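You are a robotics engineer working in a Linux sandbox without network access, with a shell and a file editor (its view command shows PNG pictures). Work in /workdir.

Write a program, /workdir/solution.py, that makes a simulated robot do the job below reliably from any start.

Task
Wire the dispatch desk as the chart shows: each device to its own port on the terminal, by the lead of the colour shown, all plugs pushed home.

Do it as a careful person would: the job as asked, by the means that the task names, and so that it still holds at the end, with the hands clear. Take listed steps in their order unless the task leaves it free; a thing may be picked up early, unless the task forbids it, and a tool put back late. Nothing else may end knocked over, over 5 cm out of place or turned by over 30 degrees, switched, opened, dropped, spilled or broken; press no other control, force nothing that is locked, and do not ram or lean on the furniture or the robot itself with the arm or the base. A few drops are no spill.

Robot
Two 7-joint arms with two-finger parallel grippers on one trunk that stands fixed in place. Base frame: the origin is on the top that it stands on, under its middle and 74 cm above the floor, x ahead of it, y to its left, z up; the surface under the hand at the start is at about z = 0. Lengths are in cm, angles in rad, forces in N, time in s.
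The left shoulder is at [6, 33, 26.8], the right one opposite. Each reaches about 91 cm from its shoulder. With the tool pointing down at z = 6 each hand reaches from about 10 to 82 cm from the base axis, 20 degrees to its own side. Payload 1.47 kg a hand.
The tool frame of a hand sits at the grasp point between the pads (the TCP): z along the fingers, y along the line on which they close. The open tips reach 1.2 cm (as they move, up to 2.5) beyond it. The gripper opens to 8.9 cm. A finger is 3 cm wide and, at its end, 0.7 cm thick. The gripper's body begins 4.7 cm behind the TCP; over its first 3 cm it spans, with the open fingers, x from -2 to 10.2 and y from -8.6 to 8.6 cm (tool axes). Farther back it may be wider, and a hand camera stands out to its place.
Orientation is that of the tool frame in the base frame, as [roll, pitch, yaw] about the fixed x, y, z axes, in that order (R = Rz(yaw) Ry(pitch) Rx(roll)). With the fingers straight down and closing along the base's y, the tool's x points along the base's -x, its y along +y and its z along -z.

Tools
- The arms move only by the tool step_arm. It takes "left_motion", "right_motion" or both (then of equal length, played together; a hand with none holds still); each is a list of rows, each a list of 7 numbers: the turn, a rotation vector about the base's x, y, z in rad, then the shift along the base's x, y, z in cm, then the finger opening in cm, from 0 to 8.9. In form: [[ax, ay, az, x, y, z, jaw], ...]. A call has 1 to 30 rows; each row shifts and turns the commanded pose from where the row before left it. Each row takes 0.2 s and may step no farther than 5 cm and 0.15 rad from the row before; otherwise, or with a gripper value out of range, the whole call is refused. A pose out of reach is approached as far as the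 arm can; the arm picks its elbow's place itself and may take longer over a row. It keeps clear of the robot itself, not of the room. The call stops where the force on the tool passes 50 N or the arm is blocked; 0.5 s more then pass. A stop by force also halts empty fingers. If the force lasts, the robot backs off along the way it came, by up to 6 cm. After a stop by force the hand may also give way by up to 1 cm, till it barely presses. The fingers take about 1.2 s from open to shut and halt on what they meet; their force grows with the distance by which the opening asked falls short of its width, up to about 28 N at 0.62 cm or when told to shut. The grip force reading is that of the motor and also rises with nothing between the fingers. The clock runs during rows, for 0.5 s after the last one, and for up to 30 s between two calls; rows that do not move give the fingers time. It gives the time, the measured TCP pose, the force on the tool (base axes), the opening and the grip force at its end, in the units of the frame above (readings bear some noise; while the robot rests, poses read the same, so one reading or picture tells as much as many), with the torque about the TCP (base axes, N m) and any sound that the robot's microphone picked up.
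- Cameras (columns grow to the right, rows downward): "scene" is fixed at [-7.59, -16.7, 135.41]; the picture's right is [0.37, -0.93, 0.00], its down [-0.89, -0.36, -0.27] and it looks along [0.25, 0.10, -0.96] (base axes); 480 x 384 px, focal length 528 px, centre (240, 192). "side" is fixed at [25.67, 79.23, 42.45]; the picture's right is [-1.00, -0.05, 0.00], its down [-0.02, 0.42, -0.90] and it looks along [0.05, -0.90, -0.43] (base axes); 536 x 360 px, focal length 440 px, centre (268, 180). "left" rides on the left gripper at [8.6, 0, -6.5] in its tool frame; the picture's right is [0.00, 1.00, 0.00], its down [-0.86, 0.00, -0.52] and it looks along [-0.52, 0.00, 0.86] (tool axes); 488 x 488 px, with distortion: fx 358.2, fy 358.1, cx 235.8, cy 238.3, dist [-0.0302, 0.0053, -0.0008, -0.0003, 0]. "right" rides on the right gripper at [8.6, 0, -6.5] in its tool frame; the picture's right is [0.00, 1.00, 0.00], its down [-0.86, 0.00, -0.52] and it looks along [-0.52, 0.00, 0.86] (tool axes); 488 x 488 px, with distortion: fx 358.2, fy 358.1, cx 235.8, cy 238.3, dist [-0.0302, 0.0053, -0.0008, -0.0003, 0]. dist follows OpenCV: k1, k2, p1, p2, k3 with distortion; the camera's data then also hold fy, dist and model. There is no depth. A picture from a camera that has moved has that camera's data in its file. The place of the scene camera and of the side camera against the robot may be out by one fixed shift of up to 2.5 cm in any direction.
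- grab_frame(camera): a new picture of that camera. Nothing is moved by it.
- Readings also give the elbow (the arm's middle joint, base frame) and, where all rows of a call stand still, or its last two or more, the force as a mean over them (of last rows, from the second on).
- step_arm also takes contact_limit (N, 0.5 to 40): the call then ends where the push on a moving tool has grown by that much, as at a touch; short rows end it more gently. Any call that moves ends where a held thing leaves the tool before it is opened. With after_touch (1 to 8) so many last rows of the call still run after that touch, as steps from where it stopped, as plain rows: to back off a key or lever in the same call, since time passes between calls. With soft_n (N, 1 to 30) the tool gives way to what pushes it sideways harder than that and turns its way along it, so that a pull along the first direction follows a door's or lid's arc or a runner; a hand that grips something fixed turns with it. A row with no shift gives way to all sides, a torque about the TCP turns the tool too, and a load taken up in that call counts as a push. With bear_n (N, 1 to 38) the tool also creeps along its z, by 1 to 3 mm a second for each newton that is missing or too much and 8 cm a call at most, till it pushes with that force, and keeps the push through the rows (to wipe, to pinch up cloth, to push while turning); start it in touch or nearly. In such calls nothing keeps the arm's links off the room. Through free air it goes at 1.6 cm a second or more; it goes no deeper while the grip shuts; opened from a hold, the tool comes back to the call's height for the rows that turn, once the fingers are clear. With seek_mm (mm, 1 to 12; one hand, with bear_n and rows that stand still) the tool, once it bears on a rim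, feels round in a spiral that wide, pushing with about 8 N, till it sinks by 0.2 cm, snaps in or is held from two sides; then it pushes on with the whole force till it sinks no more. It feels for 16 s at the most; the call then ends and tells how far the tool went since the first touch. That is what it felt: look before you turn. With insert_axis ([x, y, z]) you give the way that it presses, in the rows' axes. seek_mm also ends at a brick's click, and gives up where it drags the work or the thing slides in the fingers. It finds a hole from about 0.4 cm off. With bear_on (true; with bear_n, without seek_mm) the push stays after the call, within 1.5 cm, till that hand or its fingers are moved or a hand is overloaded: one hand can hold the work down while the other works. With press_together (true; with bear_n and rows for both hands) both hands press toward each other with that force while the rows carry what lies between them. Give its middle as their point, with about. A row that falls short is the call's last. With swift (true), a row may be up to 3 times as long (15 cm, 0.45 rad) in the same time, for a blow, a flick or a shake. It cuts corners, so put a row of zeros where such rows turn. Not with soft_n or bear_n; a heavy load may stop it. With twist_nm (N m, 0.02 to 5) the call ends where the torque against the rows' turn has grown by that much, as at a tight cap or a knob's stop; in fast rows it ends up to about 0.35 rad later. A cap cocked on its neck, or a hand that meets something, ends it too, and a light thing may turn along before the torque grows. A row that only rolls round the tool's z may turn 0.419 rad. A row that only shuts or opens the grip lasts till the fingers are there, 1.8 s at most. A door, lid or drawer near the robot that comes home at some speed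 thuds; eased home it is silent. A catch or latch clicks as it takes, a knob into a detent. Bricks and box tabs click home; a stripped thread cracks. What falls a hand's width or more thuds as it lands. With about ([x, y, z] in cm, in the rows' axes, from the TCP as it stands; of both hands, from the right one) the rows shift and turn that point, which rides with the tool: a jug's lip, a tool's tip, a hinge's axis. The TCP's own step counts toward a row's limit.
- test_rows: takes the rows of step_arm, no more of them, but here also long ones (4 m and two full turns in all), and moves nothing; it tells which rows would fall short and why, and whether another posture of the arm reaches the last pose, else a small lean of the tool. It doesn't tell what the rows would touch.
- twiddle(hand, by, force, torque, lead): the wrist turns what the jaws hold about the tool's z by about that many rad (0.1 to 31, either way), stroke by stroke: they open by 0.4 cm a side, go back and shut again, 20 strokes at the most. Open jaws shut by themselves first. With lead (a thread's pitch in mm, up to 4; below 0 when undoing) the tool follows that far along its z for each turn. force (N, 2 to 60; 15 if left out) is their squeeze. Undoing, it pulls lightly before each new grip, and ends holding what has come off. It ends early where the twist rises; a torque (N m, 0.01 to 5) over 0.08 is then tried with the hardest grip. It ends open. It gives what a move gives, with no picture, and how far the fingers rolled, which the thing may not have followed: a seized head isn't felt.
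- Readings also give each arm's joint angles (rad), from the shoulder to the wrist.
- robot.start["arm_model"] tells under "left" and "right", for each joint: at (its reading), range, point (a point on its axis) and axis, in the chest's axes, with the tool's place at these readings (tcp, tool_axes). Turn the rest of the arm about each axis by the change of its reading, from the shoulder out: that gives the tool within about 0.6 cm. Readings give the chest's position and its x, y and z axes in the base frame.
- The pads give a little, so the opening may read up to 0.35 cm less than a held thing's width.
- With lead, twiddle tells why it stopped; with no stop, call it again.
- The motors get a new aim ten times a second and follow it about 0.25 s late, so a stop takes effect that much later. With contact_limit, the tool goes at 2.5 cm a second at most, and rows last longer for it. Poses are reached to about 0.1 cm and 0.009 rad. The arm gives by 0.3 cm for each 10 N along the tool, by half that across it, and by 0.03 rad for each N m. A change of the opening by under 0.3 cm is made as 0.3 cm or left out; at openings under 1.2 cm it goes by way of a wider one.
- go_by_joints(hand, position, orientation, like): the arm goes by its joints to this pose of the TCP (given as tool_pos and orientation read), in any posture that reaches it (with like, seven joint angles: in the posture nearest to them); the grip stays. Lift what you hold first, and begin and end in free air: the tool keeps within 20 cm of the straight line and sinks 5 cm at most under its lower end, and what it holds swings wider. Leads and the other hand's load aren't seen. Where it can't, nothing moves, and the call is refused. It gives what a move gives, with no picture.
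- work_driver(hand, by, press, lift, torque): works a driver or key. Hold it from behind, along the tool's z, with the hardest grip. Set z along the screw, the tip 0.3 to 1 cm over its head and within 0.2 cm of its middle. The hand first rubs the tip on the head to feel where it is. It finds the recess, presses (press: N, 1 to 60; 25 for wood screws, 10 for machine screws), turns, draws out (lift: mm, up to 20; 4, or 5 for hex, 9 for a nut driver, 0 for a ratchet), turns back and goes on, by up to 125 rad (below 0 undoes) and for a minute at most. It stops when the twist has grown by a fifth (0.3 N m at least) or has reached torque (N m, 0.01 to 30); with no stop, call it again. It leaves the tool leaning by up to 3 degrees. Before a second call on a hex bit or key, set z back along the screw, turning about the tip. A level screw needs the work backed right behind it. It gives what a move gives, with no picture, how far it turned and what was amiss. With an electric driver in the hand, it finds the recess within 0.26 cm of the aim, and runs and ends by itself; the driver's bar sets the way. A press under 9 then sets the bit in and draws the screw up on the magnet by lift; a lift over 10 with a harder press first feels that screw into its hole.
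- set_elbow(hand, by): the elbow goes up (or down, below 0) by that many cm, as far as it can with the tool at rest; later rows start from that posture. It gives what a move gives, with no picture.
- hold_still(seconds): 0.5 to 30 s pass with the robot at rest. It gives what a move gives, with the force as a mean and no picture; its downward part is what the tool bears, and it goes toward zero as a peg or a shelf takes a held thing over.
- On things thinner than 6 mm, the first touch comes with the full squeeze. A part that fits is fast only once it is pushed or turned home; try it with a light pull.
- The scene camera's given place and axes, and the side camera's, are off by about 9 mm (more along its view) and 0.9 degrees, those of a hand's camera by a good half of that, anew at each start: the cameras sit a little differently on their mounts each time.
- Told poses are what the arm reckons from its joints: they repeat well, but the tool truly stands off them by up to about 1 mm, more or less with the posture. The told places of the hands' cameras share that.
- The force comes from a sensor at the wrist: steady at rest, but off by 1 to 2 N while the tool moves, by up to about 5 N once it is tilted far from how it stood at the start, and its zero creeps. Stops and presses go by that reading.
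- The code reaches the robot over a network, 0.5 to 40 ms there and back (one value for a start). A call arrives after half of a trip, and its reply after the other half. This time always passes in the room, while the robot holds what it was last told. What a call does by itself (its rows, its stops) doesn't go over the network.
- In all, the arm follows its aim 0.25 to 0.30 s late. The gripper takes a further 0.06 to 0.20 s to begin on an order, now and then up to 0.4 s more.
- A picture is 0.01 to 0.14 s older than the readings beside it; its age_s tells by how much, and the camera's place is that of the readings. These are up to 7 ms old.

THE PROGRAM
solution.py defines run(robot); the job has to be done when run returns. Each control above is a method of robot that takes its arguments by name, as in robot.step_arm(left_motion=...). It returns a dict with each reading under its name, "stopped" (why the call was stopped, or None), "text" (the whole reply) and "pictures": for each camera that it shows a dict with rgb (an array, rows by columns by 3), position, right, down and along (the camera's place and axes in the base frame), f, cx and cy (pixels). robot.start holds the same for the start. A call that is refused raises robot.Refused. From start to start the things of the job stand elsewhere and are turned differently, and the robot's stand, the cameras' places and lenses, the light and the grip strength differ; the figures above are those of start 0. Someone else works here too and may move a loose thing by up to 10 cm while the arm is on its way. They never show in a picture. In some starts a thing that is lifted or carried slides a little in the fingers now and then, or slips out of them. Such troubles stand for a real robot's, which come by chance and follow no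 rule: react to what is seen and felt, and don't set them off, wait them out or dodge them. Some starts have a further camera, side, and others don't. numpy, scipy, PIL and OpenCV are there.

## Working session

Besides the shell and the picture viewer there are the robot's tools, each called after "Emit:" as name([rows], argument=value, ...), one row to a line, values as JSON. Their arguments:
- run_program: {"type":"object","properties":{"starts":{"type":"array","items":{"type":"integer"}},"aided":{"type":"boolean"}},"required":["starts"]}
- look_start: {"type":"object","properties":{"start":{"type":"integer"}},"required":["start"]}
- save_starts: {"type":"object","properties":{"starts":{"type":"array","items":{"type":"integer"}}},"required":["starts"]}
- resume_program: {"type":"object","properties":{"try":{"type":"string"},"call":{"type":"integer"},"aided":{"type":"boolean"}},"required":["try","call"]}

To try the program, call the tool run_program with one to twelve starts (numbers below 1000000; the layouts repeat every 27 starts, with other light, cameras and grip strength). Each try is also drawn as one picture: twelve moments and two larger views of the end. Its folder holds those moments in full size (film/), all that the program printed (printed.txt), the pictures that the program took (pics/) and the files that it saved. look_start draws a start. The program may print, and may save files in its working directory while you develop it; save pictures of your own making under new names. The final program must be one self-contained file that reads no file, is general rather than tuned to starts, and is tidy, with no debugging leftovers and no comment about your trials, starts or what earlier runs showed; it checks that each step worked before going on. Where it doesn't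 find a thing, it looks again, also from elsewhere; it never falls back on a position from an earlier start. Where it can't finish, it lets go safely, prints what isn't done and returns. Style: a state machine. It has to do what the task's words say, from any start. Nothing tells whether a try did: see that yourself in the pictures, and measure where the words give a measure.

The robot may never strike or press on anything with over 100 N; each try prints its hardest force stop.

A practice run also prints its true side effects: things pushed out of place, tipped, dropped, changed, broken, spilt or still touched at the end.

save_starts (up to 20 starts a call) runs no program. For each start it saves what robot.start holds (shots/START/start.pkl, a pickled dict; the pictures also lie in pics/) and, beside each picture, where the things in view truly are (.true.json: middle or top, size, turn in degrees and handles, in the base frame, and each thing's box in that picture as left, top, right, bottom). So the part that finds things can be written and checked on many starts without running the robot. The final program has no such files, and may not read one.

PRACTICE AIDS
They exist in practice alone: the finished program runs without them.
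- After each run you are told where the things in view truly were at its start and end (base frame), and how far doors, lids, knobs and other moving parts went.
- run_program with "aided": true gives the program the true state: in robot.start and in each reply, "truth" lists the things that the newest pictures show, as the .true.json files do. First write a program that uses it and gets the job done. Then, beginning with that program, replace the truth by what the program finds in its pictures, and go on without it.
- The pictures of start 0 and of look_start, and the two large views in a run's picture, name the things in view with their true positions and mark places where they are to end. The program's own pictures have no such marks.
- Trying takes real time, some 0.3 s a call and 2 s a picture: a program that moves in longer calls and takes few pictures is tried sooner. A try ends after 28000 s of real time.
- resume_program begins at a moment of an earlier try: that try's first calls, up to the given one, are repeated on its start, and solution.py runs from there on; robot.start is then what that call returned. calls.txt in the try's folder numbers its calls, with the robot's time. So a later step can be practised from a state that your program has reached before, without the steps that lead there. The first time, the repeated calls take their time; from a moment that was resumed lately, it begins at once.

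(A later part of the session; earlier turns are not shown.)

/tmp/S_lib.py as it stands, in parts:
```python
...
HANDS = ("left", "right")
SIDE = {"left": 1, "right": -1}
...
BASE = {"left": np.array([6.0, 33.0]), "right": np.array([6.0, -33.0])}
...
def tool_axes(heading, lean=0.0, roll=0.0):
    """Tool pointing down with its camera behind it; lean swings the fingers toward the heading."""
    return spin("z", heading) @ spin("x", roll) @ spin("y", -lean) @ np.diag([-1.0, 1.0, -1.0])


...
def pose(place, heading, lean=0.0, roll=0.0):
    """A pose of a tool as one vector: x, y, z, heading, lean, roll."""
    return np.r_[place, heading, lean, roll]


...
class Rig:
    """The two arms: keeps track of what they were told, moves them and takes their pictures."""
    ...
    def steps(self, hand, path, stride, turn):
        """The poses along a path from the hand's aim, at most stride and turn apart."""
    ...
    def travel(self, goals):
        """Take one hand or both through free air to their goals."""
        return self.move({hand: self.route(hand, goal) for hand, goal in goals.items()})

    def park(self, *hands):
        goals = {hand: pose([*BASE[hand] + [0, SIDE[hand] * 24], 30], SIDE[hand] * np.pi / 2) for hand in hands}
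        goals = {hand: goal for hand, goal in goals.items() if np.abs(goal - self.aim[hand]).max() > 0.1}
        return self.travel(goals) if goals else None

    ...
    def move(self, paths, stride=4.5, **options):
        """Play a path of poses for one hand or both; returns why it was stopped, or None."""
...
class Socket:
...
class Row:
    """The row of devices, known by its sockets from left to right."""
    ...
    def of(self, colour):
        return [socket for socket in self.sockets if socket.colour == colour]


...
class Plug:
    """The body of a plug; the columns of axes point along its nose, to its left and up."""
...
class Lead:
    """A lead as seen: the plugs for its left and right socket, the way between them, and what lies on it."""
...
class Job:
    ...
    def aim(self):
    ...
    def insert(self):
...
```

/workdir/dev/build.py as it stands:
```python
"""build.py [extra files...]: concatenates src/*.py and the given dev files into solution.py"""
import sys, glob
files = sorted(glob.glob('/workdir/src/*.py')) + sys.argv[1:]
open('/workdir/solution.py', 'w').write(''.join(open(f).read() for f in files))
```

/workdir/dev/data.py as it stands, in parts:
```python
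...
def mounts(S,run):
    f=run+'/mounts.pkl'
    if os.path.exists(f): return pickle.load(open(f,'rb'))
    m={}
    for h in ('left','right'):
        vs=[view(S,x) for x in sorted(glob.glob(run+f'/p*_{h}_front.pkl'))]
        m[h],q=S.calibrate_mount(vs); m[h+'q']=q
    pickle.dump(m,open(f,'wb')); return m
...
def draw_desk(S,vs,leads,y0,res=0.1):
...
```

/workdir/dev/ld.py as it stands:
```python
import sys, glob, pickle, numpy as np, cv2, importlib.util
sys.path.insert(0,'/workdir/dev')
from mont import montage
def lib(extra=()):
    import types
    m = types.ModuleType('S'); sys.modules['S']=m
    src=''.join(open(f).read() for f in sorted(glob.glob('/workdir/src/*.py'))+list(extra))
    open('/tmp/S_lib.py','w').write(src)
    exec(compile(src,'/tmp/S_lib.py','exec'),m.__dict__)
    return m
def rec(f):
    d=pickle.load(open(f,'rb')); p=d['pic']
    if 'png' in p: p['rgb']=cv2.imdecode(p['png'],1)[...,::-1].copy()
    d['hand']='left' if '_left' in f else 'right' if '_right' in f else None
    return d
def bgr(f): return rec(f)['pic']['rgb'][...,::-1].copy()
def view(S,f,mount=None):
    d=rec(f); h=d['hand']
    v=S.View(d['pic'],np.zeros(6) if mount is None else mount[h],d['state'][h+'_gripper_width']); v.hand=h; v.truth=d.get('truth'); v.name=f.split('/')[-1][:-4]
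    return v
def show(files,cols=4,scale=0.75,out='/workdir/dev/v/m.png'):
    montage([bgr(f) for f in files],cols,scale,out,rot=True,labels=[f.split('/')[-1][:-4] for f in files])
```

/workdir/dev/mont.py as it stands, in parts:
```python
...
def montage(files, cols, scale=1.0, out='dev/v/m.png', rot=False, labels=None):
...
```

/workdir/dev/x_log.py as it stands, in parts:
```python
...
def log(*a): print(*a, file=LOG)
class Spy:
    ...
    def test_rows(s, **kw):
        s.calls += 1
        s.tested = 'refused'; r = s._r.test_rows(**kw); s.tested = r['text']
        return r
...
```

Emit:
run_program(starts=[3,9,10,11])

```text
start 3: the program ran to its end; ended at 797 s after 444 calls; force stops 0; side effects: none; picture: runs/011_start3/film.png
truly, at the start (base frame, cm): blue lead middle [32.5, 3.3, 0.3]; blue plug middle [35.9, 26.5, 0.8], turned -8.0 degrees; blue plug middle [29.1, -19.9, 0.8], turned 172.0 degrees; green lead middle [15.1, -14.8, 0.3]; green plug middle [15.3, 3.0, 0.8], turned -1.0 degrees; green plug middle [14.7, -32.7, 0.8], turned 179.0 degrees; red lead middle [26.0, 27.8, 0.3]; red plug middle [26.9, 45.7, 0.8], turned -3.0 degrees; red plug middle [25.2, 9.9, 0.8], turned 177.0 degrees; white lead middle [20.3, -22.7, 0.3]; white plug middle [25.9, -4.0, 0.8], turned -18.0 degrees; white plug middle [13.9, -41.1, 0.8], turned 155.0 degrees; yellow lead middle [22.2, 28.5, 0.3]; yellow plug middle [23.0, 48.2, 0.8], turned -2.0 degrees; yellow plug middle [21.3, 8.9, 0.8], turned 177.0 degrees; wiring chart middle [62.8, -1.8, 13.3], turned -87.0 degrees
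truly, at the end (base frame, cm): blue lead middle [27.6, 16.9, 1.3]; blue plug middle [37.4, 31.5, 3.4], turned -89.0 degrees; blue plug middle [37.4, 1.6, 3.4], turned -91.0 degrees; green lead middle [28.1, 12.0, 1.7]; green plug middle [37.4, 17.0, 3.4], turned -91.0 degrees; green plug middle [37.4, 5.2, 3.4], turned -89.0 degrees; red lead middle [29.0, 0.1, 1.4]; red plug middle [37.4, -2.0, 3.5], turned -90.0 degrees; red plug middle [36.5, -6.3, 0.8], turned -97.0 degrees; white lead middle [29.8, -15.8, 2.0]; white plug middle [37.5, -5.6, 3.4], turned -90.0 degrees; white plug middle [37.5, -29.0, 3.4], turned -90.0 degrees; yellow lead middle [31.5, -24.3, 2.3]; yellow plug middle [37.6, -9.2, 3.4], turned -90.0 degrees; yellow plug middle [37.6, -39.5, 3.4], turned -91.0 degrees
Not done: no plug is home in the sockets for red at y = -19
bIR wIL wcR ypR bcR bIR !look>look gIL gIR yIR yIL !grip>release rIL !look>look !look>look yIL !look>look !look>look wIR !look>look !look>look clock 797 real 2378

start 9: the program ran to its end; ended at 3152 s after 3380 calls; force stops 0; side effects: none; picture: runs/011_start9/film.png
truly, at the start (base frame, cm): blue lead middle [31.7, 20.9, 0.3]; blue plug middle [30.5, 44.3, 0.8], turned 3.0 degrees; blue plug middle [33.1, -2.5, 0.8], turned -177.0 degrees; green lead middle [11.8, -0.2, 0.3]; green plug middle [13.4, 17.7, 0.8], turned -5.0 degrees; green plug middle [10.2, -18.1, 0.8], turned 175.0 degrees; red lead middle [33.7, 37.3, 0.3]; red plug middle [33.7, 55.2, 0.8], turned 0.0 degrees; red plug middle [33.7, 19.3, 0.8], turned -179.0 degrees; white lead middle [30.6, -10.4, 0.3]; white plug middle [26.2, 8.6, 0.8], turned 13.0 degrees; white plug middle [34.9, -29.4, 0.8], turned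 -167.0 degrees; yellow lead middle [18.3, 46.7, 0.3]; yellow plug middle [18.7, 66.3, 0.8], turned -1.0 degrees; yellow plug middle [17.9, 27.1, 0.8], turned 179.0 degrees; wiring chart middle [62.8, 16.3, 13.3], turned -94.0 degrees
truly, at the end (base frame, cm): blue lead middle [27.5, 36.8, 1.2]; blue plug middle [37.4, 51.4, 3.4], turned -87.0 degrees; blue plug middle [37.4, 21.6, 3.3], turned -90.0 degrees; green lead middle [22.3, 15.5, 0.4]; green plug middle [13.1, 5.6, 0.9], turned 88.0 degrees; green plug middle [29.2, 30.3, 0.8], turned -46.0 degrees; red lead middle [22.1, 38.5, 0.3]; red plug middle [22.5, 56.6, 0.8], turned -3.0 degrees; red plug middle [23.0, 20.5, 0.8], turned -173.0 degrees; white lead middle [28.9, 3.1, 1.5]; white plug middle [37.4, 14.4, 3.4], turned -89.0 degrees; white plug middle [37.5, -9.0, 3.4], turned -90.0 degrees; yellow lead middle [31.4, -4.3, 2.6]; yellow plug middle [37.6, 10.8, 3.4], turned -90.0 degrees; yellow plug middle [37.6, -19.5, 3.4], turned -91.0 degrees
Not done: no plug is home in the sockets for green at y = 37, green at y = 25, red at y = 18, red at y = 1
bpR wcL !look>look wIR wIR ypL bpR bIR ypL ypL gpL rpL rpL !look>look !look>look rpL gpL gpL ypL ypL !grip>release rpL rpL gpL gIL !insert>aim !insert>aim !insert>put_down !look>look !look>look ypL !look>look !look>look rpR !grip>release !look>look !look>look bpL !look>look !look>look bIL !look>look !look>look rpL !look>look !look>look ypR !grip>release !look>look rpL !look>look rpL !look>look rcL !look>look rpL !look>look rpL !look>look ypL !look>look ypL !look>look ypL !look>look !look>look rpL !look>look rpL !look>look !look>look rpR !grip>release !look>look !look>look ypL !look>look !look>look ypR !grip>release !look>look ypR !grip>release !look>look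 rpL !grip>release !look>look rpR !grip>release !look>look !look>look ypR !look>look !look>look yIR !grip>release !look>look !look>look yIR !grip>release !look>look !look>look yIR !grip>release !look>look !look>look yIR !grip>release !look>look !look>look yIR !grip>release !look>look !look>look yIR !grip>release !look>look !look>look ypR !grip>release !look>look ycR !look>look yIR ycL !grip>release ycL yIR rpR !grip>release rpL !look>look gpR gcR clock 3152 real 8934

start 10: the program ran to its end; ended at 599 s after 320 calls; force stops 0; side effects: none; picture: runs/011_start10/film.png
truly, at the start (base frame, cm): blue lead middle [29.2, 3.5, 0.3]; blue plug middle [27.5, 26.9, 0.8], turned 4.0 degrees; blue plug middle [30.9, -19.9, 0.8], turned -176.0 degrees; green lead middle [17.8, -27.3, 0.3]; green plug middle [17.4, -9.4, 0.8], turned 1.0 degrees; green plug middle [18.2, -45.3, 0.8], turned -179.0 degrees; red lead middle [14.5, 14.2, 0.3]; red plug middle [15.7, 32.1, 0.8], turned -4.0 degrees; red plug middle [13.3, -3.8, 0.8], turned 176.0 degrees; white lead middle [28.2, -24.7, 0.3]; white plug middle [24.0, -5.7, 0.8], turned 12.0 degrees; white plug middle [32.4, -43.7, 0.8], turned -168.0 degrees; yellow lead middle [22.4, 24.1, 0.3]; yellow plug middle [25.0, 43.6, 0.8], turned -8.0 degrees; yellow plug middle [19.7, 4.7, 0.8], turned 172.0 degrees; wiring chart middle [62.9, 0.6, 13.3], turned -85.0 degrees
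truly, at the end (base frame, cm): blue lead middle [27.5, 16.8, 1.4]; blue plug middle [37.4, 31.5, 3.4], turned -89.0 degrees; blue plug middle [37.4, 1.7, 3.4], turned -92.0 degrees; green lead middle [28.1, 12.3, 1.8]; green plug middle [37.4, 17.1, 3.4], turned -94.0 degrees; green plug middle [37.4, 5.2, 3.4], turned -90.0 degrees; red lead middle [28.6, -9.7, 1.9]; red plug middle [37.4, -2.0, 3.5], turned -90.0 degrees; red plug middle [37.4, -19.0, 3.4], turned -91.0 degrees; white lead middle [28.9, -16.8, 1.5]; white plug middle [37.5, -5.6, 3.4], turned -90.0 degrees; white plug middle [37.4, -29.0, 3.4], turned -90.0 degrees; yellow lead middle [31.3, -24.3, 2.8]; yellow plug middle [37.6, -9.2, 3.5], turned -89.0 degrees; yellow plug middle [37.6, -39.4, 3.4], turned -91.0 degrees
All plugs are home.
wIR bIL bIR wIL gIL gIR rIR ycR yIR yIL rIL clock 599 real 1833

start 11: the program ran to its end; ended at 2690 s after 1840 calls; force stops 0; side effects: none; picture: runs/011_start11/film.png
truly, at the start (base frame, cm): blue lead middle [33.5, -14.2, 0.3]; blue plug middle [35.3, 9.2, 0.8], turned -4.0 degrees; blue plug middle [31.7, -37.6, 0.8], turned 176.0 degrees; green lead middle [24.0, -35.8, 0.3]; green plug middle [20.8, -18.2, 0.8], turned 11.0 degrees; green plug middle [27.3, -53.5, 0.8], turned -169.0 degrees; red lead middle [29.1, 24.3, 0.3]; red plug middle [31.6, 42.0, 0.8], turned -8.0 degrees; red plug middle [26.6, 6.5, 0.8], turned 172.0 degrees; white lead middle [15.7, -18.9, 0.3]; white plug middle [12.7, 0.3, 0.8], turned 9.0 degrees; white plug middle [18.7, -38.2, 0.8], turned -171.0 degrees; yellow lead middle [19.2, 26.8, 0.3]; yellow plug middle [23.8, 45.9, 0.8], turned -14.0 degrees; yellow plug middle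 [14.6, 7.7, 0.8], turned 166.0 degrees; wiring chart middle [62.5, -1.8, 13.3], turned -92.0 degrees
truly, at the end (base frame, cm): blue lead middle [27.4, 17.1, 1.6]; blue plug middle [37.4, 31.5, 3.4], turned -90.0 degrees; blue plug middle [37.4, 1.8, 3.3], turned -94.0 degrees; green lead middle [28.3, 12.4, 1.4]; green plug middle [37.4, 17.1, 3.3], turned -94.0 degrees; green plug middle [37.4, 5.1, 3.3], turned -89.0 degrees; red lead middle [28.6, -9.5, 1.5]; red plug middle [37.4, -2.0, 3.3], turned -90.0 degrees; red plug middle [37.3, -18.9, 3.3], turned -94.0 degrees; white lead middle [28.8, -17.1, 1.5]; white plug middle [37.4, -5.6, 3.4], turned -89.0 degrees; white plug middle [37.4, -29.0, 3.4], turned -91.0 degrees; yellow lead middle [28.6, 2.9, 1.4]; yellow plug middle [37.6, -9.2, 3.4], turned -92.0 degrees; yellow plug middle [22.9, 3.5, 1.0], turned -140.0 degrees
Not done: no plug is home in the sockets for yellow at y = -40
bpR wIL wpL !approach>look rIR wcL !look>look !look>look bpR !look>look !look>look bcL !look>look !look>look bcL !look>look !look>look rIL !look>look !look>look wIL !look>look !look>look gIL gIL !nosnap !check>press !press>check !check>look ypL bIL bIL yIL ycL ycL ypR ypL ypL ypL ypL ypL ypL ypL ypL ypL ycL ycR ypL ycL ypL ypL ypL !grip>release ycL ypL ypL !grip>release ypL !grip>release ycL ycL ypR ypL !grip>release ypL ypL ypR ypL ypL ypL ypR ypR ypL !approach>look ypL ypL ypL ycR ypL ypL ypL ypL clock 2690 real 7127
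```

```bash
cd /workdir; cat > dev/seq.py <<'EOF'
"""seq.py run first last [cols] [scale]: desk pictures before each move with the plan drawn on them"""
import sys,re; sys.path.insert(0,'/workdir/dev')
from data import *
def load(S,f):
    d=pickle.load(open(f,'rb')); so=[S.Socket(**s) for s in d['sockets']]; row=S.Row(so); leads=[]
    for l in d['leads']:
        leads.append(S.Lead(l['colour'],[S.Plug(c,a,socket=row.of(l['colour'])[e] if st else None) for e,(c,a,st) in enumerate(l['plugs'])],l['path'],set(l['under'])))
    return d,row,leads
def looks(S,run,pic,n=6):
    m=pickle.load(open(run+'/mounts.pkl','rb'))
    fs=[f for f in sorted(glob.glob(run+'/p*_look.pkl')) if int(re.search(r'/p(\d+)_',f).group(1))<pic]
    fs.sort(key=lambda f:int(re.search(r'/p(\d+)_',f).group(1)))
    return [view(S,f,m) for f in fs[-n:]]
def desk(S,run,k,res=0.2,marks=True):
    d,row,leads=load(S,f'{run}/m{k:02d}.pkl'); im,px=draw_desk(S,looks(S,run,d['pic']),[],row.middle,res)
    if marks:
        cv2.polylines(im,[np.array([px(p) for p in d['way']])],False,(255,0,255),1); cv2.circle(im,px(d['way'][0]),7,(255,0,255),1)
        for p in d['shape']: cv2.circle(im,px(p),1,(0,0,0),-1)
    miss=''.join(c[0] for c in S.COLOURS if c not in [l.colour for l in leads])
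    return im[5:,20:-20],f"{k} {d['tag']} {d['cost']:.1f} {'-'+miss if miss else ''}"
if __name__=='__main__':
    S=lib(); run='/workdir/runs/'+sys.argv[1]; ks=[k for k in range(int(sys.argv[2]),int(sys.argv[3])+1) if os.path.exists(f'{run}/m{k:02d}.pkl')]
    res=float(sys.argv[5]) if len(sys.argv)>5 else 0.2
    ims,labs=zip(*[desk(S,run,k,res) for k in ks]); montage([i.copy() for i in ims],int(sys.argv[4]) if len(sys.argv)>4 else 3,1.0,'/workdir/dev/v/m.png',labels=labs)
EOF
python3 dev/seq.py 011_start3 1 15
```

```text
(no output)
```

View /workdir/dev/v/m.png

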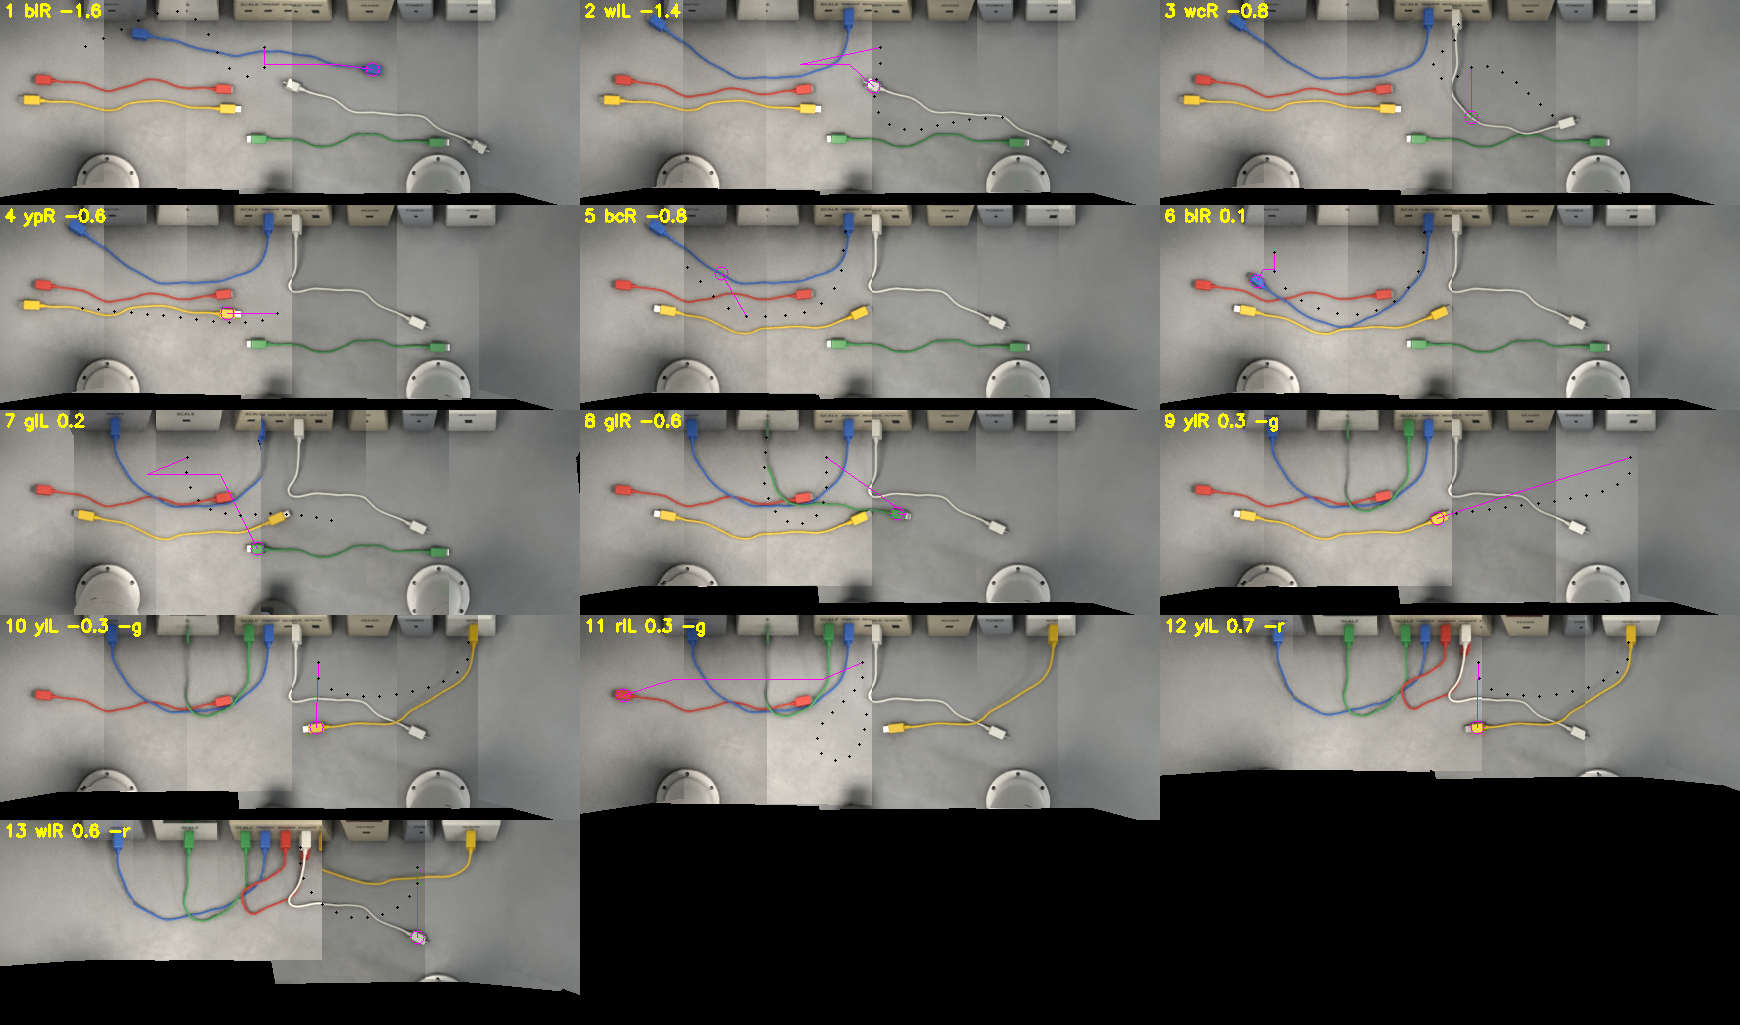

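```bash
cd /workdir; python3 dev/seq.py 011_start11 1 18 3 0.22
```

```text
(no output)
```

View /workdir/dev/v/m.png

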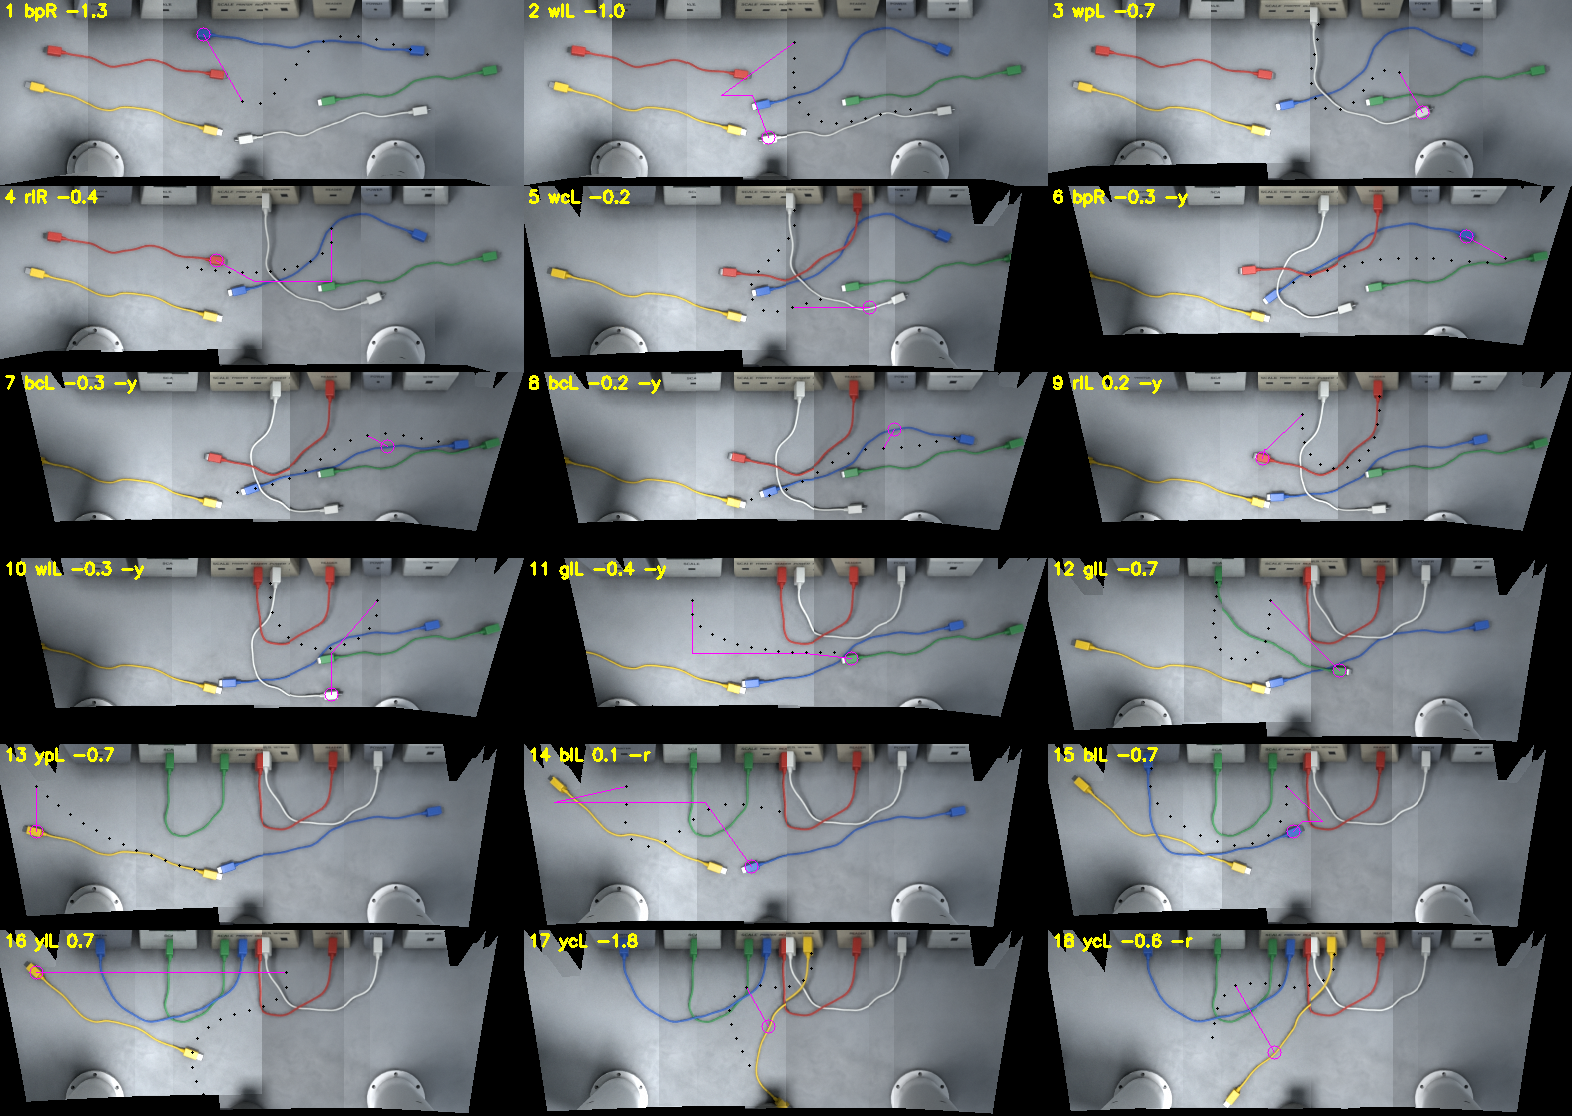

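```bash
cd /workdir; f=runs/011_start11/log.txt; n=$(grep -n "MOVE 4 " $f | cut -d: -f1); sed -n "$n,$((n+62))p" $f | grep -v "pic p" | cut -c1-210 | sed 's/{.contact_limit.*}/CL/' ; grep -h refused runs/011_*/log.txt | wc -l; grep -h refused runs/011_start11/log.txt | head -8 | cut -c1-620
```

```text
   MOVE 4 rIR cost -0.37 way [[27.0, 6.0, -98.0], [22.0, -2.0, -98.0], [22.0, -19.0, -59.0], [33.0, -19.0, 0.0]] style {'lean': 0.21, 'floor': 0.1, 'back': 0.6} clock 171.2 real 463 call 96
== approach
   #97 [178.6] r [26.66, 7.48, 9.6] h-97.5 l11.9 r-0.1 F[0.2, -0.1, -0.2] w2.6 q[2.1, 0.5, -1.1, 2.1, 0.4, 1.1, -0.6]   (11s)
   fit red q1.00 [26.52  6.53  0.89] d [-0.24 -0.03  0.12] [-2.71  3.41 -1.35]
== grip
   #99 [182.5] r [26.67, 7.71, 2.77] h-99.0 l11.9 r-0.2 F[0.2, -0.3, 0.7] w2.6 q[2.0, 0.6, -0.9, 2.1, 0.6, 0.9, -0.7] CL stopped in row 15 (right hand): the force on the tool changed by as muc
        ["stopped in row 15 (right hand): the force on the tool changed by as much as was asked; the commanded pose now lies on the row's line, as far along as the tool got"]
   #100 [183.6] r [26.67, 7.71, 2.78] h-99.0 l11.9 r-0.1 F[0.3, -0.1, 0.7] w1.68 q[2.0, 0.6, -0.9, 2.1, 0.6, 0.9, -0.7]   (3s)
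   #101 [184.5] r [26.67, 7.71, 2.78] h-99.0 l11.9 r-0.1 F[0.3, 0.1, 0.6] w1.68 q[2.0, 0.6, -0.9, 2.1, 0.6, 0.9, -0.7]   (2s)
== carry
   #102 [191.1] r [22.05, -1.2, 7.75] h-97.5 l12.2 r-0.2 F[0.2, 0.0, -0.2] w1.68 q[2.5, 0.2, -1.4, 2.5, 0.1, 0.9, -0.4] CL  (25s)
   #103 [197.6] r [21.46, -15.92, 7.72] h-64.0 l11.9 r0.2 F[0.1, -0.3, 0.1] w1.72 q[3.1, 1.2, -1.9, 2.9, 1.0, 1.2, -1.8] CL  (26s)
   #104 [203.8] r [32.43, -19.25, 7.78] h0.6 l12.1 r0.1 F[0.2, -0.3, 0.3] w1.72 q[3.0, 0.5, -2.2, 3.0, 0.7, 0.5, -3.1] CL  (33s)
== aim
   #105 [205.5] r [32.24, -19.3, 5.3] h0.5 l13.4 r-0.1 F[0.2, -0.6, 0.3] w1.72 q[2.9, 0.4, -2.1, 3.0, 0.7, 0.3, -3.0] CL  (10s)
   fit red q0.86 [ 33.55 -19.32   3.31] d [ 0.07 -0.   -0.13] [-0.03 -1.11  0.14]
== insert
   #107 [207.3] r [34.99, -19.23, 5.42] h0.5 l12.1 r0.0 F[0.3, -0.1, 0.1] w1.72 q[2.8, 0.3, -2.1, 2.9, 0.6, 0.3, -3.0] CL  (10s)
   #108 [213.7] r [36.45, -19.06, 5.7] h1.2 l4.8 r-0.2 F[-1.0, -0.2, -0.6] w1.68 q[2.6, 0.3, -2.0, 2.8, 0.4, 0.4, -3.0] {'bear_n': 25, 'seek_mm': 5, 'insert_axis': [1, 0, 0]} stopped in row 5 (right hand): it s
        ['the right tool went since the first touch: [1.06, 0.26, 0.41]', 'heard: snap', 'stopped in row 5 (right hand): it sank and bears again, or is held from two sides; the commanded pose is now the measure
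== release
   #109 [215.1] r [36.46, -19.06, 5.7] h1.2 l4.3 r-0.1 F[0.4, -0.3, 0.1] w2.4 q[2.6, 0.2, -2.0, 2.8, 0.4, 0.5, -3.0]   (4s)
   #110 [215.8] r [36.46, -19.07, 5.7] h1.2 l4.3 r-0.1 F[0.2, -0.3, 0.0] w2.4 q[2.6, 0.2, -2.0, 2.8, 0.4, 0.5, -3.0]   (2s)
   #111 [217.6] r [36.41, -19.09, 12.83] h1.2 l4.3 r-0.0 F[0.4, -0.4, 0.1] w2.4 q[2.8, 0.5, -2.3, 2.7, 0.5, 0.8, -3.1]   (3s)
== look
   #112 [222.1] l [26.81, 9.44, 27.26] h1.0 l-18.5 r-0.6 F[0.0, 0.8, -0.5] w8.88 q[1.3, -0.4, -0.5, 2.3, 0.0, 1.5, -2.3]   (8s)
   #112 [222.1] r [24.92, -16.72, 27.08] h-0.0 l-20.3 r-0.2 F[0.1, 0.3, 0.0] w8.88 q[2.9, 0.7, -2.5, 2.4, 0.4, 1.7, -3.0]   (8s)
   #115 [223.4] l [26.93, 22.26, 27.28] h1.1 l-18.5 r-0.7 F[0.3, 0.3, 0.0] w8.88 q[1.1, -0.7, -0.6, 2.4, -0.2, 1.6, -2.4]   (2s)
   #115 [223.4] r [24.96, -26.61, 27.06] h-0.8 l-20.3 r-0.3 F[0.4, 0.4, 0.2] w8.88 q[3.1, 0.7, -2.9, 2.5, 0.2, 1.7, -3.1]   (2s)
        ['right hand out of reach, approached as far as the arm can: row 3 (row 3: joint 1, 7 at its end (1 is at the shoulder); short by 2.9 cm and 0.0 rad)']
   #118 [224.2] l [26.49, 26.47, 27.21] h2.6 l-18.5 r-0.7 F[0.2, 0.2, -0.3] w8.88 q[1.0, -0.8, -0.6, 2.4, -0.2, 1.7, -2.4]   (2s)
   #118 [224.2] r [24.95, -28.37, 27.02] h-2.5 l-20.5 r-0.6 F[0.4, 0.4, 0.0] w8.88 q[3.1, 0.7, -3.0, 2.5, 0.1, 1.7, -3.1]   (2s)
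        ['right hand out of reach, approached as far as the arm can: row 1 (row 1: joint 1, 7 at its end (1 is at the shoulder); short by 2.2 cm and 0.017 rad)']
   leads [('red', 36.8, [0], '', [0.96, 0.0]), ('yellow', 39.7, [0, 1], '', [1.0, 0.96]), ('green', 34.8, [0, 1], '', [0.92, 0.45]), ('blue', 47.4, [0, 1], {'red', 'white'}, [0.73, 0.87]), ('white', 40.0, [1], 
== plan
   #121 [230.8] r [23.39, -48.46, 28.73] h-50.4 l-9.5 r-0.9 F[0.6, 0.0, -0.2] w8.88 q[2.3, 0.7, -3.1, 2.4, 0.1, 1.6, -3.1]   (9s)
        ['right hand out of reach, approached as far as the arm can: row 10 (row 10: joint 3, 7 at its end (1 is at the shoulder); short by 1.1 cm and 0.035 rad)']
   MOVE 5 wcL cost -0.23 way [[16.0, -22.0, -83.0], [16.0, -5.0, -83.0]] style {'roll': 0.0, 'floor': 0.08} clock 230.8 real 663 call 122
== approach
   #123 [236.3] l [15.99, -22.1, 9.46] h-82.7 l-0.2 r0.3 F[0.2, 1.1, 0.4] w2.6 q[0.9, 0.5, 0.5, 1.8, -0.3, 0.9, -3.0]   (9s)
== grip
   #125 [240.2] l [15.96, -22.15, 2.53] h-82.6 l-0.1 r0.3 F[0.1, 1.0, 0.8] w2.6 q[1.0, 0.6, 0.5, 1.8, -0.4, 0.8, -2.9] CL stopped in row 15 (left hand): the force on the tool changed by as muc
        ["stopped in row 15 (left hand): the force on the tool changed by as much as was asked; the commanded pose now lies on the row's line, as far along as the tool got"]
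   #126 [241.6] l [15.96, -22.14, 2.52] h-82.6 l-0.1 r0.3 F[0.3, 0.8, 0.1] w0.36 q[1.0, 0.6, 0.5, 1.8, -0.4, 0.8, -2.9]   (7s)
   #127 [242.5] l [15.96, -22.15, 2.53] h-82.6 l-0.1 r0.3 F[0.2, 0.9, 0.1] w0.36 q[1.0, 0.6, 0.5, 1.8, -0.4, 0.8, -2.9]   (5s)
== carry
   #128 [249.0] l [15.99, -12.36, 7.4] h-82.7 l-0.1 r-0.1 F[-0.1, 0.7, 0.2] w0.36 q[0.7, 0.3, 0.6, 2.2, -0.3, 0.7, -3.0] CL  (50s)
   #129 [252.5] l [15.91, -4.96, 7.42] h-82.7 l-0.2 r-0.1 F[-0.2, 0.6, 0.3] w0.36 q[-0.1, 0.2, 1.4, 2.5, -0.3, 0.6, -3.1] CL  (25s)
== put_down
   #130 [255.2] l [15.91, -5.04, 2.6] h-82.7 l-0.1 r-0.1 F[-0.1, 0.6, 0.4] w0.36 q[0.2, 0.4, 1.1, 2.5, -0.7, 0.6, -2.8] CL  (13s)
== release
   #131 [256.4] l [15.92, -4.95, 2.58] h-82.7 l-0.1 r-0.1 F[0.2, 0.4, 0.2] w2.44 q[0.2, 0.4, 1.1, 2.5, -0.7, 0.6, -2.8]   (6s)
   #132 [257.1] l [15.92, -4.95, 2.58] h-82.7 l-0.1 r-0.1 F[0.2, 0.5, 0.3] w2.44 q[0.2, 0.4, 1.1, 2.5, -0.7, 0.6, -2.8]   (4s)
   #133 [258.8] l [15.99, -4.97, 9.62] h-82.7 l-0.0 r-0.1 F[0.3, 1.1, -0.1] w2.44 q[-0.3, 0.4, 1.6, 2.5, -0.6, 0.8, -2.9]   (6s)
1829
   refused right [[44, -10, 25, 63, -5, -21], [34, 9, 25, 89, 0, -28], [34, 9, 10, 89, 0, -28], [34, 9, 3, 89, 0, -28], [34, 9, 8, 89, 0, -28], [19, 18, 8, 89, 0, -28], [19, 18, 3, 89, 0, -28]] right hand would fall short: row 9, 10 (row 9: joint 1 at its end (1 is at the shoulder); short by 15.6 cm and 0.0 rad; no clear posture reaches the last pose from here; it does with the tool turned by [0.0, 0.262, 0.0] rad about the base axes)
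   refused left [[35, -5, 25, -59, -5, 0], [16, -22, 25, -82, 0, 0], [16, -22, 9, -82, 0, 0], [16, -22, 2, -82, 0, 0], [16, -22, 7, -82, 0, 0], [16, -5, 7, -82, 0, 0], [16, -5, 2, -82, 0, 0]] left hand would fall short: row 5, 6, 7, 8, 9 (row 5: joint 1 at its end (1 is at the shoulder); short by 13.8 cm and 0.227 rad; another posture of the arm reaches the last pose)
   refused left [[35, -5, 25, -60, -5, 0], [16, -22, 25, -82, 0, 0], [16, -22, 9, -82, 0, 0], [16, -22, 2, -82, 0, 0], [16, -22, 7, -82, 0, 0], [16, -5, 7, -82, 0, 0], [16, -5, 2, -82, 0, 0]] left hand would fall short: row 5, 6, 7, 8, 9 (row 5: joint 1 at its end (1 is at the shoulder); short by 13.4 cm and 0.227 rad; another posture of the arm reaches the last pose)
   refused left [[39, -8, 25, -50, -5, -12], [19, -28, 25, -69, 0, -16], [19, -28, 10, -69, 0, -16], [19, -28, 3, -69, 0, -16], [19, -28, 8, -69, 0, -16], [14, -20, 8, -98, 0, -16], [14, -20, 3, -98, 0, -16]] left hand would fall short: row 5, 6, 7, 8, 9, 10 (row 5: joint 1 at its end (1 is at the shoulder); short by 19.0 cm and 0.227 rad; another posture of the arm reaches the last pose)
   refused left [[35, -3, 25, -41, -7, 0], [26, -31, 25, -84, 0, 0], [26, -31, 9, -84, 0, 0], [26, -31, 2, -84, 0, 0], [26, -31, 7, -84, 0, 0], [26, -26, 7, -84, 0, 0], [26, -26, 2, -84, 0, 0]] left hand would fall short: row 3, 4, 5, 6 (row 3: the arm would meet the other arm; short by 4.6 cm and 0.122 rad; another posture of the arm reaches the last pose)
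   refused left [[35, -3, 25, 49, -7, 0], [26, -31, 25, 96, 0, 0], [26, -31, 9, 96, 0, 0], [26, -31, 2, 96, 0, 0], [26, -31, 7, 96, 0, 0], [26, -26, 7, 96, 0, 0], [26, -26, 2, 96, 0, 0]] left hand would fall short: row 3 (row 3: the arm would meet the other arm; short by 0.8 cm and 0.017 rad; another posture of the arm reaches the last pose)
   refused right [[27, -42, 28, -30, -10, -1], [29, -31, 25, -84, 0, 0], [26, -31, 9, -84, 0, 0], [26, -31, 2, -84, 0, 0], [26, -31, 7, -84, 0, 0], [26, -26, 7, -84, 0, 0], [26, -26, 2, -84, 0, 0]] right hand would fall short: row 5 (row 5: the arm would meet the robot's body; short by 4.7 cm and 0.0 rad; another posture of the arm reaches the last pose)
   refused left [[36, -1, 25, -39, -7, 0], [30, -28, 25, -79, 0, 0], [30, -28, 9, -79, 0, 0], [30, -28, 2, -79, 0, 0], [30, -28, 7, -79, 0, 0], [26, -25, 7, -79, 0, 0], [26, -25, 2, -79, 0, 0]] left hand would fall short: row 4, 5, 6, 7, 8 (row 4: the arm would meet the other arm; short by 8.4 cm and 0.0 rad; another posture of the arm reaches the last pose)
```

```bash
cd /workdir; python3 - <<'EOF'
import pickle,numpy as np
d=pickle.load(open('shots/0/start.pkl','rb'))
for h in ('left','right'):
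    m=d['arm_model'][h]
    print(h,m if not isinstance(m,dict) else {k:v for k,v in m.items() if k!='joints'})
    for j in m['joints']: print('  ',j)
print([k for k in d])
for s in (0,1,2,3,9,11): 
    d=pickle.load(open(f'shots/{s}/start.pkl','rb')); print(s,d['left_joint angles'],d['right_joint angles'],d['chest position'],d['left_tool_pos'],d['right_tool_pos'])
EOF
grep -h -B1 -A1 "seek_mm" runs/011_start10/log.txt | cut -c1-130 | grep -v "^--"
```

```text
left {'at': [0.69918, -0.17349, -0.22061, 2.11185, -0.04049, 1.19904, -2.64522], 'range': [[-3.05433, 3.05433], [-2.02458, 2.05949], [-3.05433, 3.05433], [-0.05236, 3.15905], [-3.05433, 3.05433], [-1.65806, 3.10669], [-3.05433, 3.05433]], 'point': [[6.0, 33.0, 0.0], [6.0, 33.0, 0.0], [2.13, 36.25, 28.86], [6.73, 33.89, 29.75], [37.41, 17.62, 24.53], [37.41, 17.62, 24.53], [44.1, 14.0, 14.83]], 'axis': [[0.0, 0.0, -1.0], [0.6436, 0.7654, 0.0], [0.1321, -0.1111, -0.985], [0.4629, 0.8856, -0.0378], [-0.8193, 0.4438, 0.363], [0.4763, 0.8793, 0.0], [-0.0001, 0.0001, 1.0]], 'slides': [False, False, False, False, False, False, False], 'tcp': [44.1, 14.0, -0.15], 'tool_axes': [[-1.0, 0.0, -0.0001], [0.0, 1.0, -0.0001], [0.0001, -0.0001, -1.0]]}
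   #39 [62.4] r [35.17, -28.94, 5.35] h-0.2 l12.4 r-0.0 F[0.3, -0.1, -0.2] w1.72 q[0.8, -0.4, -0.8, 3.0, -0.9, 0.3, -2.3] {'contac
   #40 [66.6] r [36.5, -28.96, 5.52] h-0.0 l8.5 r-0.2 F[-1.0, 0.0, 0.0] w1.68 q[0.9, -0.3, -0.9, 2.9, -0.8, 0.4, -2.5] {'bear_n': 
        ['the right tool went since the first touch: [0.8, -0.02, 0.15]', 'heard: snap', 'stopped in row 5 (right hand): it sank a
   #64 [110.2] l [35.19, 31.63, 5.47] h-0.1 l12.6 r-0.3 F[-0.1, -0.2, -0.2] w1.72 q[0.5, -0.4, -0.7, 3.0, -0.8, 0.3, -2.6] {'conta
   #65 [114.2] l [36.48, 31.55, 5.47] h-0.3 l9.2 r-0.3 F[-1.2, -0.1, 0.0] w1.72 q[0.6, -0.3, -0.8, 2.9, -0.6, 0.3, -2.7] {'bear_n'
        ['the left tool went since the first touch: [0.77, -0.03, 0.11]', 'heard: snap', 'stopped in row 5 (left hand): it sank an
   #89 [155.9] r [35.01, 1.63, 5.34] h-0.3 l12.8 r0.2 F[-0.1, 0.1, -0.1] w1.72 q[0.8, 0.2, 0.1, 2.4, -0.5, 0.4, -1.8] {'contact_li
   #90 [163.4] r [36.41, 1.6, 5.54] h0.5 l8.3 r-0.0 F[-0.9, -0.1, 0.3] w1.72 q[0.7, 0.2, 0.2, 2.4, -0.3, 0.5, -2.0] {'bear_n': 25,
        ['the right tool went since the first touch: [0.83, -0.07, 0.2]', 'heard: snap', 'stopped in row 5 (right hand): it sank a
   #113 [203.2] l [35.18, -5.6, 5.14] h0.0 l14.5 r0.0 F[-0.1, 0.2, -0.1] w1.72 q[0.9, 0.3, 0.0, 2.3, -0.5, 0.5, -1.7] {'contact_li
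   #114 [208.7] l [36.36, -5.64, 5.46] h-0.0 l10.4 r2.1 F[-0.7, -0.1, -0.3] w1.72 q[0.9, 0.3, 0.1, 2.2, -0.4, 0.6, -1.9] {'bear_n'
        ['the left tool went since the first touch: [0.88, -0.06, 0.25]', 'heard: snap', 'stopped in row 5 (left hand): it sank an
   #140 [258.4] l [35.1, 16.89, 5.6] h-0.1 l14.4 r-0.1 F[0.0, -0.1, -0.2] w1.72 q[0.6, -0.2, -0.2, 2.9, -0.6, 0.2, -2.1] {'contact
   #141 [266.4] l [36.19, 17.18, 5.71] h-3.1 l11.2 r0.9 F[-0.7, 0.2, 0.0] w1.72 q[0.7, -0.1, -0.2, 2.8, -0.4, 0.3, -2.3] {'bear_n'
        ['the left tool went since the first touch: [0.79, 0.2, 0.19]', 'heard: snap', 'stopped in row 5 (left hand): it sank and 
   #166 [314.2] r [35.03, 5.05, 5.32] h0.2 l13.2 r-0.2 F[0.0, 0.1, -0.4] w1.72 q[0.5, 0.3, 0.5, 2.3, -0.7, 0.5, -1.6] {'contact_li
   #167 [318.1] r [36.41, 5.21, 5.48] h0.4 l10.3 r-0.5 F[-1.3, 0.0, -0.3] w1.72 q[0.4, 0.3, 0.5, 2.2, -0.6, 0.6, -1.8] {'bear_n': 
        ['the right tool went since the first touch: [0.76, 0.03, 0.15]', 'heard: snap', 'stopped in row 5 (right hand): it sank a
   #195 [373.5] r [34.98, -19.21, 5.21] h0.1 l13.4 r0.0 F[-0.2, 0.4, 0.3] w1.72 q[0.5, -0.2, -0.1, 2.9, -0.5, 0.2, -2.2] {'contact
   #196 [378.9] r [36.3, -19.03, 5.49] h0.9 l9.7 r0.1 F[-1.1, 0.4, 0.3] w1.72 q[0.6, -0.2, -0.2, 2.9, -0.3, 0.3, -2.4] {'bear_n': 
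        ['the right tool went since the first touch: [1.0, 0.2, 0.4]', 'heard: snap', 'stopped in row 5 (right hand): it sank and 
   #244 [471.3] r [34.54, -39.41, 5.28] h-0.4 l15.7 r0.4 F[0.1, 0.5, -0.2] w1.72 q[0.6, -0.6, -1.3, 3.0, -1.3, 0.4, -2.6] {'contac
   #245 [475.0] r [36.19, -39.38, 5.36] h-0.8 l13.0 r-0.4 F[-0.7, 0.6, -0.1] w1.72 q[0.8, -0.5, -1.3, 2.9, -1.2, 0.4, -2.6] {'bear
        ['the right tool went since the first touch: [0.92, 0.0, 0.15]', 'heard: snap', 'stopped in row 5 (right hand): it sank an
   #269 [514.2] l [35.08, -9.1, 5.76] h-0.3 l12.5 r0.2 F[0.3, -0.1, -0.4] w1.72 q[0.9, 0.3, 0.1, 2.2, -0.4, 0.6, -1.8] {'contact_l
   #270 [518.4] l [36.86, -9.19, 5.88] h-0.3 l9.1 r0.8 F[-1.1, -0.4, 0.0] w1.72 q[0.8, 0.4, 0.2, 2.1, -0.4, 0.6, -1.9] {'bear_n': 
        ['the left tool went since the first touch: [0.74, -0.02, 0.14]', 'heard: snap', 'stopped in row 5 (left hand): it sank an
   #294 [560.5] l [35.27, -1.84, 5.45] h0.1 l11.4 r-0.1 F[0.2, 0.0, -0.3] w1.72 q[0.4, 0.2, 0.5, 2.4, -0.6, 0.5, -1.8] {'contact_l
   #295 [565.4] l [36.63, -1.99, 5.53] h-0.4 l8.8 r0.7 F[-1.1, -0.3, -0.6] w1.72 q[0.4, 0.3, 0.5, 2.3, -0.5, 0.5, -1.9] {'bear_n':
        ['the left tool went since the first touch: [0.72, -0.05, 0.1]', 'heard: snap', 'stopped in row 5 (left hand): it sank andTraceback (most recent call last):
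  File "<stdin>", line 6, in <module>
KeyError: 'joints'
```

```bash
cd /workdir; cat > dev/x_exp.py <<'EOF'


def natural(hand, goal):
    off = goal[:2] - BASE[hand]; az = np.arctan2(off[1], off[0])
    return [-SIDE[hand] * az, -0.2, 0.0, 2.3, 0.0, 1.0, float(np.clip(SIDE[hand] * (goal[3] - az) - np.pi, -2.9, 2.9))]
def byj(rig, hand, goal):
    e = Rotation.from_matrix(tool_axes(*goal[3:])).as_euler('xyz')
    try:
        rig.reading = rig.robot.go_by_joints(hand=hand, position=goal[:3].tolist(), orientation=e.tolist(), like=[float(v) for v in natural(hand, goal)])
        rig.aim[hand] = goal.copy(); return True
    except rig.robot.Refused as err:
        log('   REFUSED', goal, str(err)[:300]); return False
def run(robot):
    robot = Spy(robot); rig = Rig(robot); R = np.radians
    log(robot.start['arm_model']['right'])
    rig.jaw = dict.fromkeys(HANDS, 2.6)
    rig.park(*HANDS)
    for h in HANDS: byj(rig, h, rig.aim[h])
    h = 'right'
    def test(path):
        rows = rig.rows(h, rig.steps(h, path, 6.0, 0.5))[:30]
        t = robot.test_rows(right_motion=rows)['text']
        if 'short' not in t: return '.'
        return 'B' if 'body' in t else 'A' if 'other arm' in t else 'S' if 'itself' in t else t.split('joint ')[1][0] if 'joint ' in t else '?'
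    # direct transit by joints
    byj(rig, h, pose([27, 7, 25], R(-97), R(12)))
    byj(rig, h, pose([6, -57, 30], R(-90)))
    byj(rig, h, pose([30, -33, 25], R(-40)))
    for y in (-50, -33, -20, -8, 0, 8, 18, 28, 40):
        x = 28 if y < -10 else 20
        goal = pose([x, y, 25], R(-90), R(12))
        rig.travel({h: goal}); byj(rig, h, goal)
        for hd in (-120, -90, -60, 0, 90):
            out = ''.join(test([pose([xx, y, 18], R(hd), R(12)), pose([xx, y, 2.8], R(hd), R(12))]) for xx in (6, 10, 14, 18, 22, 26, 30))
            log('   GRID', y, hd, out)
    # drift in a long carry from the natural posture
    goal = pose([22, 20, 25], R(-97), R(12)); rig.travel({h: goal}); byj(rig, h, goal)
    for p in ([22, 20, 8, -97], [22, 0, 8, -97], [24, -16, 8, -80], [28, -33, 8, -60], [28, -50, 8, -50], [33, -50, 6, 0]):
        rig.move({h: [pose(p[:3], R(p[3]), R(12))]})
    rig.reading = robot.set_elbow(hand=h, by=20)
    rig.park(h); byj(rig, h, rig.aim[h])
EOF
python3 dev/build.py dev/x_log.py dev/x_exp.py
```

```text
(no output)
```

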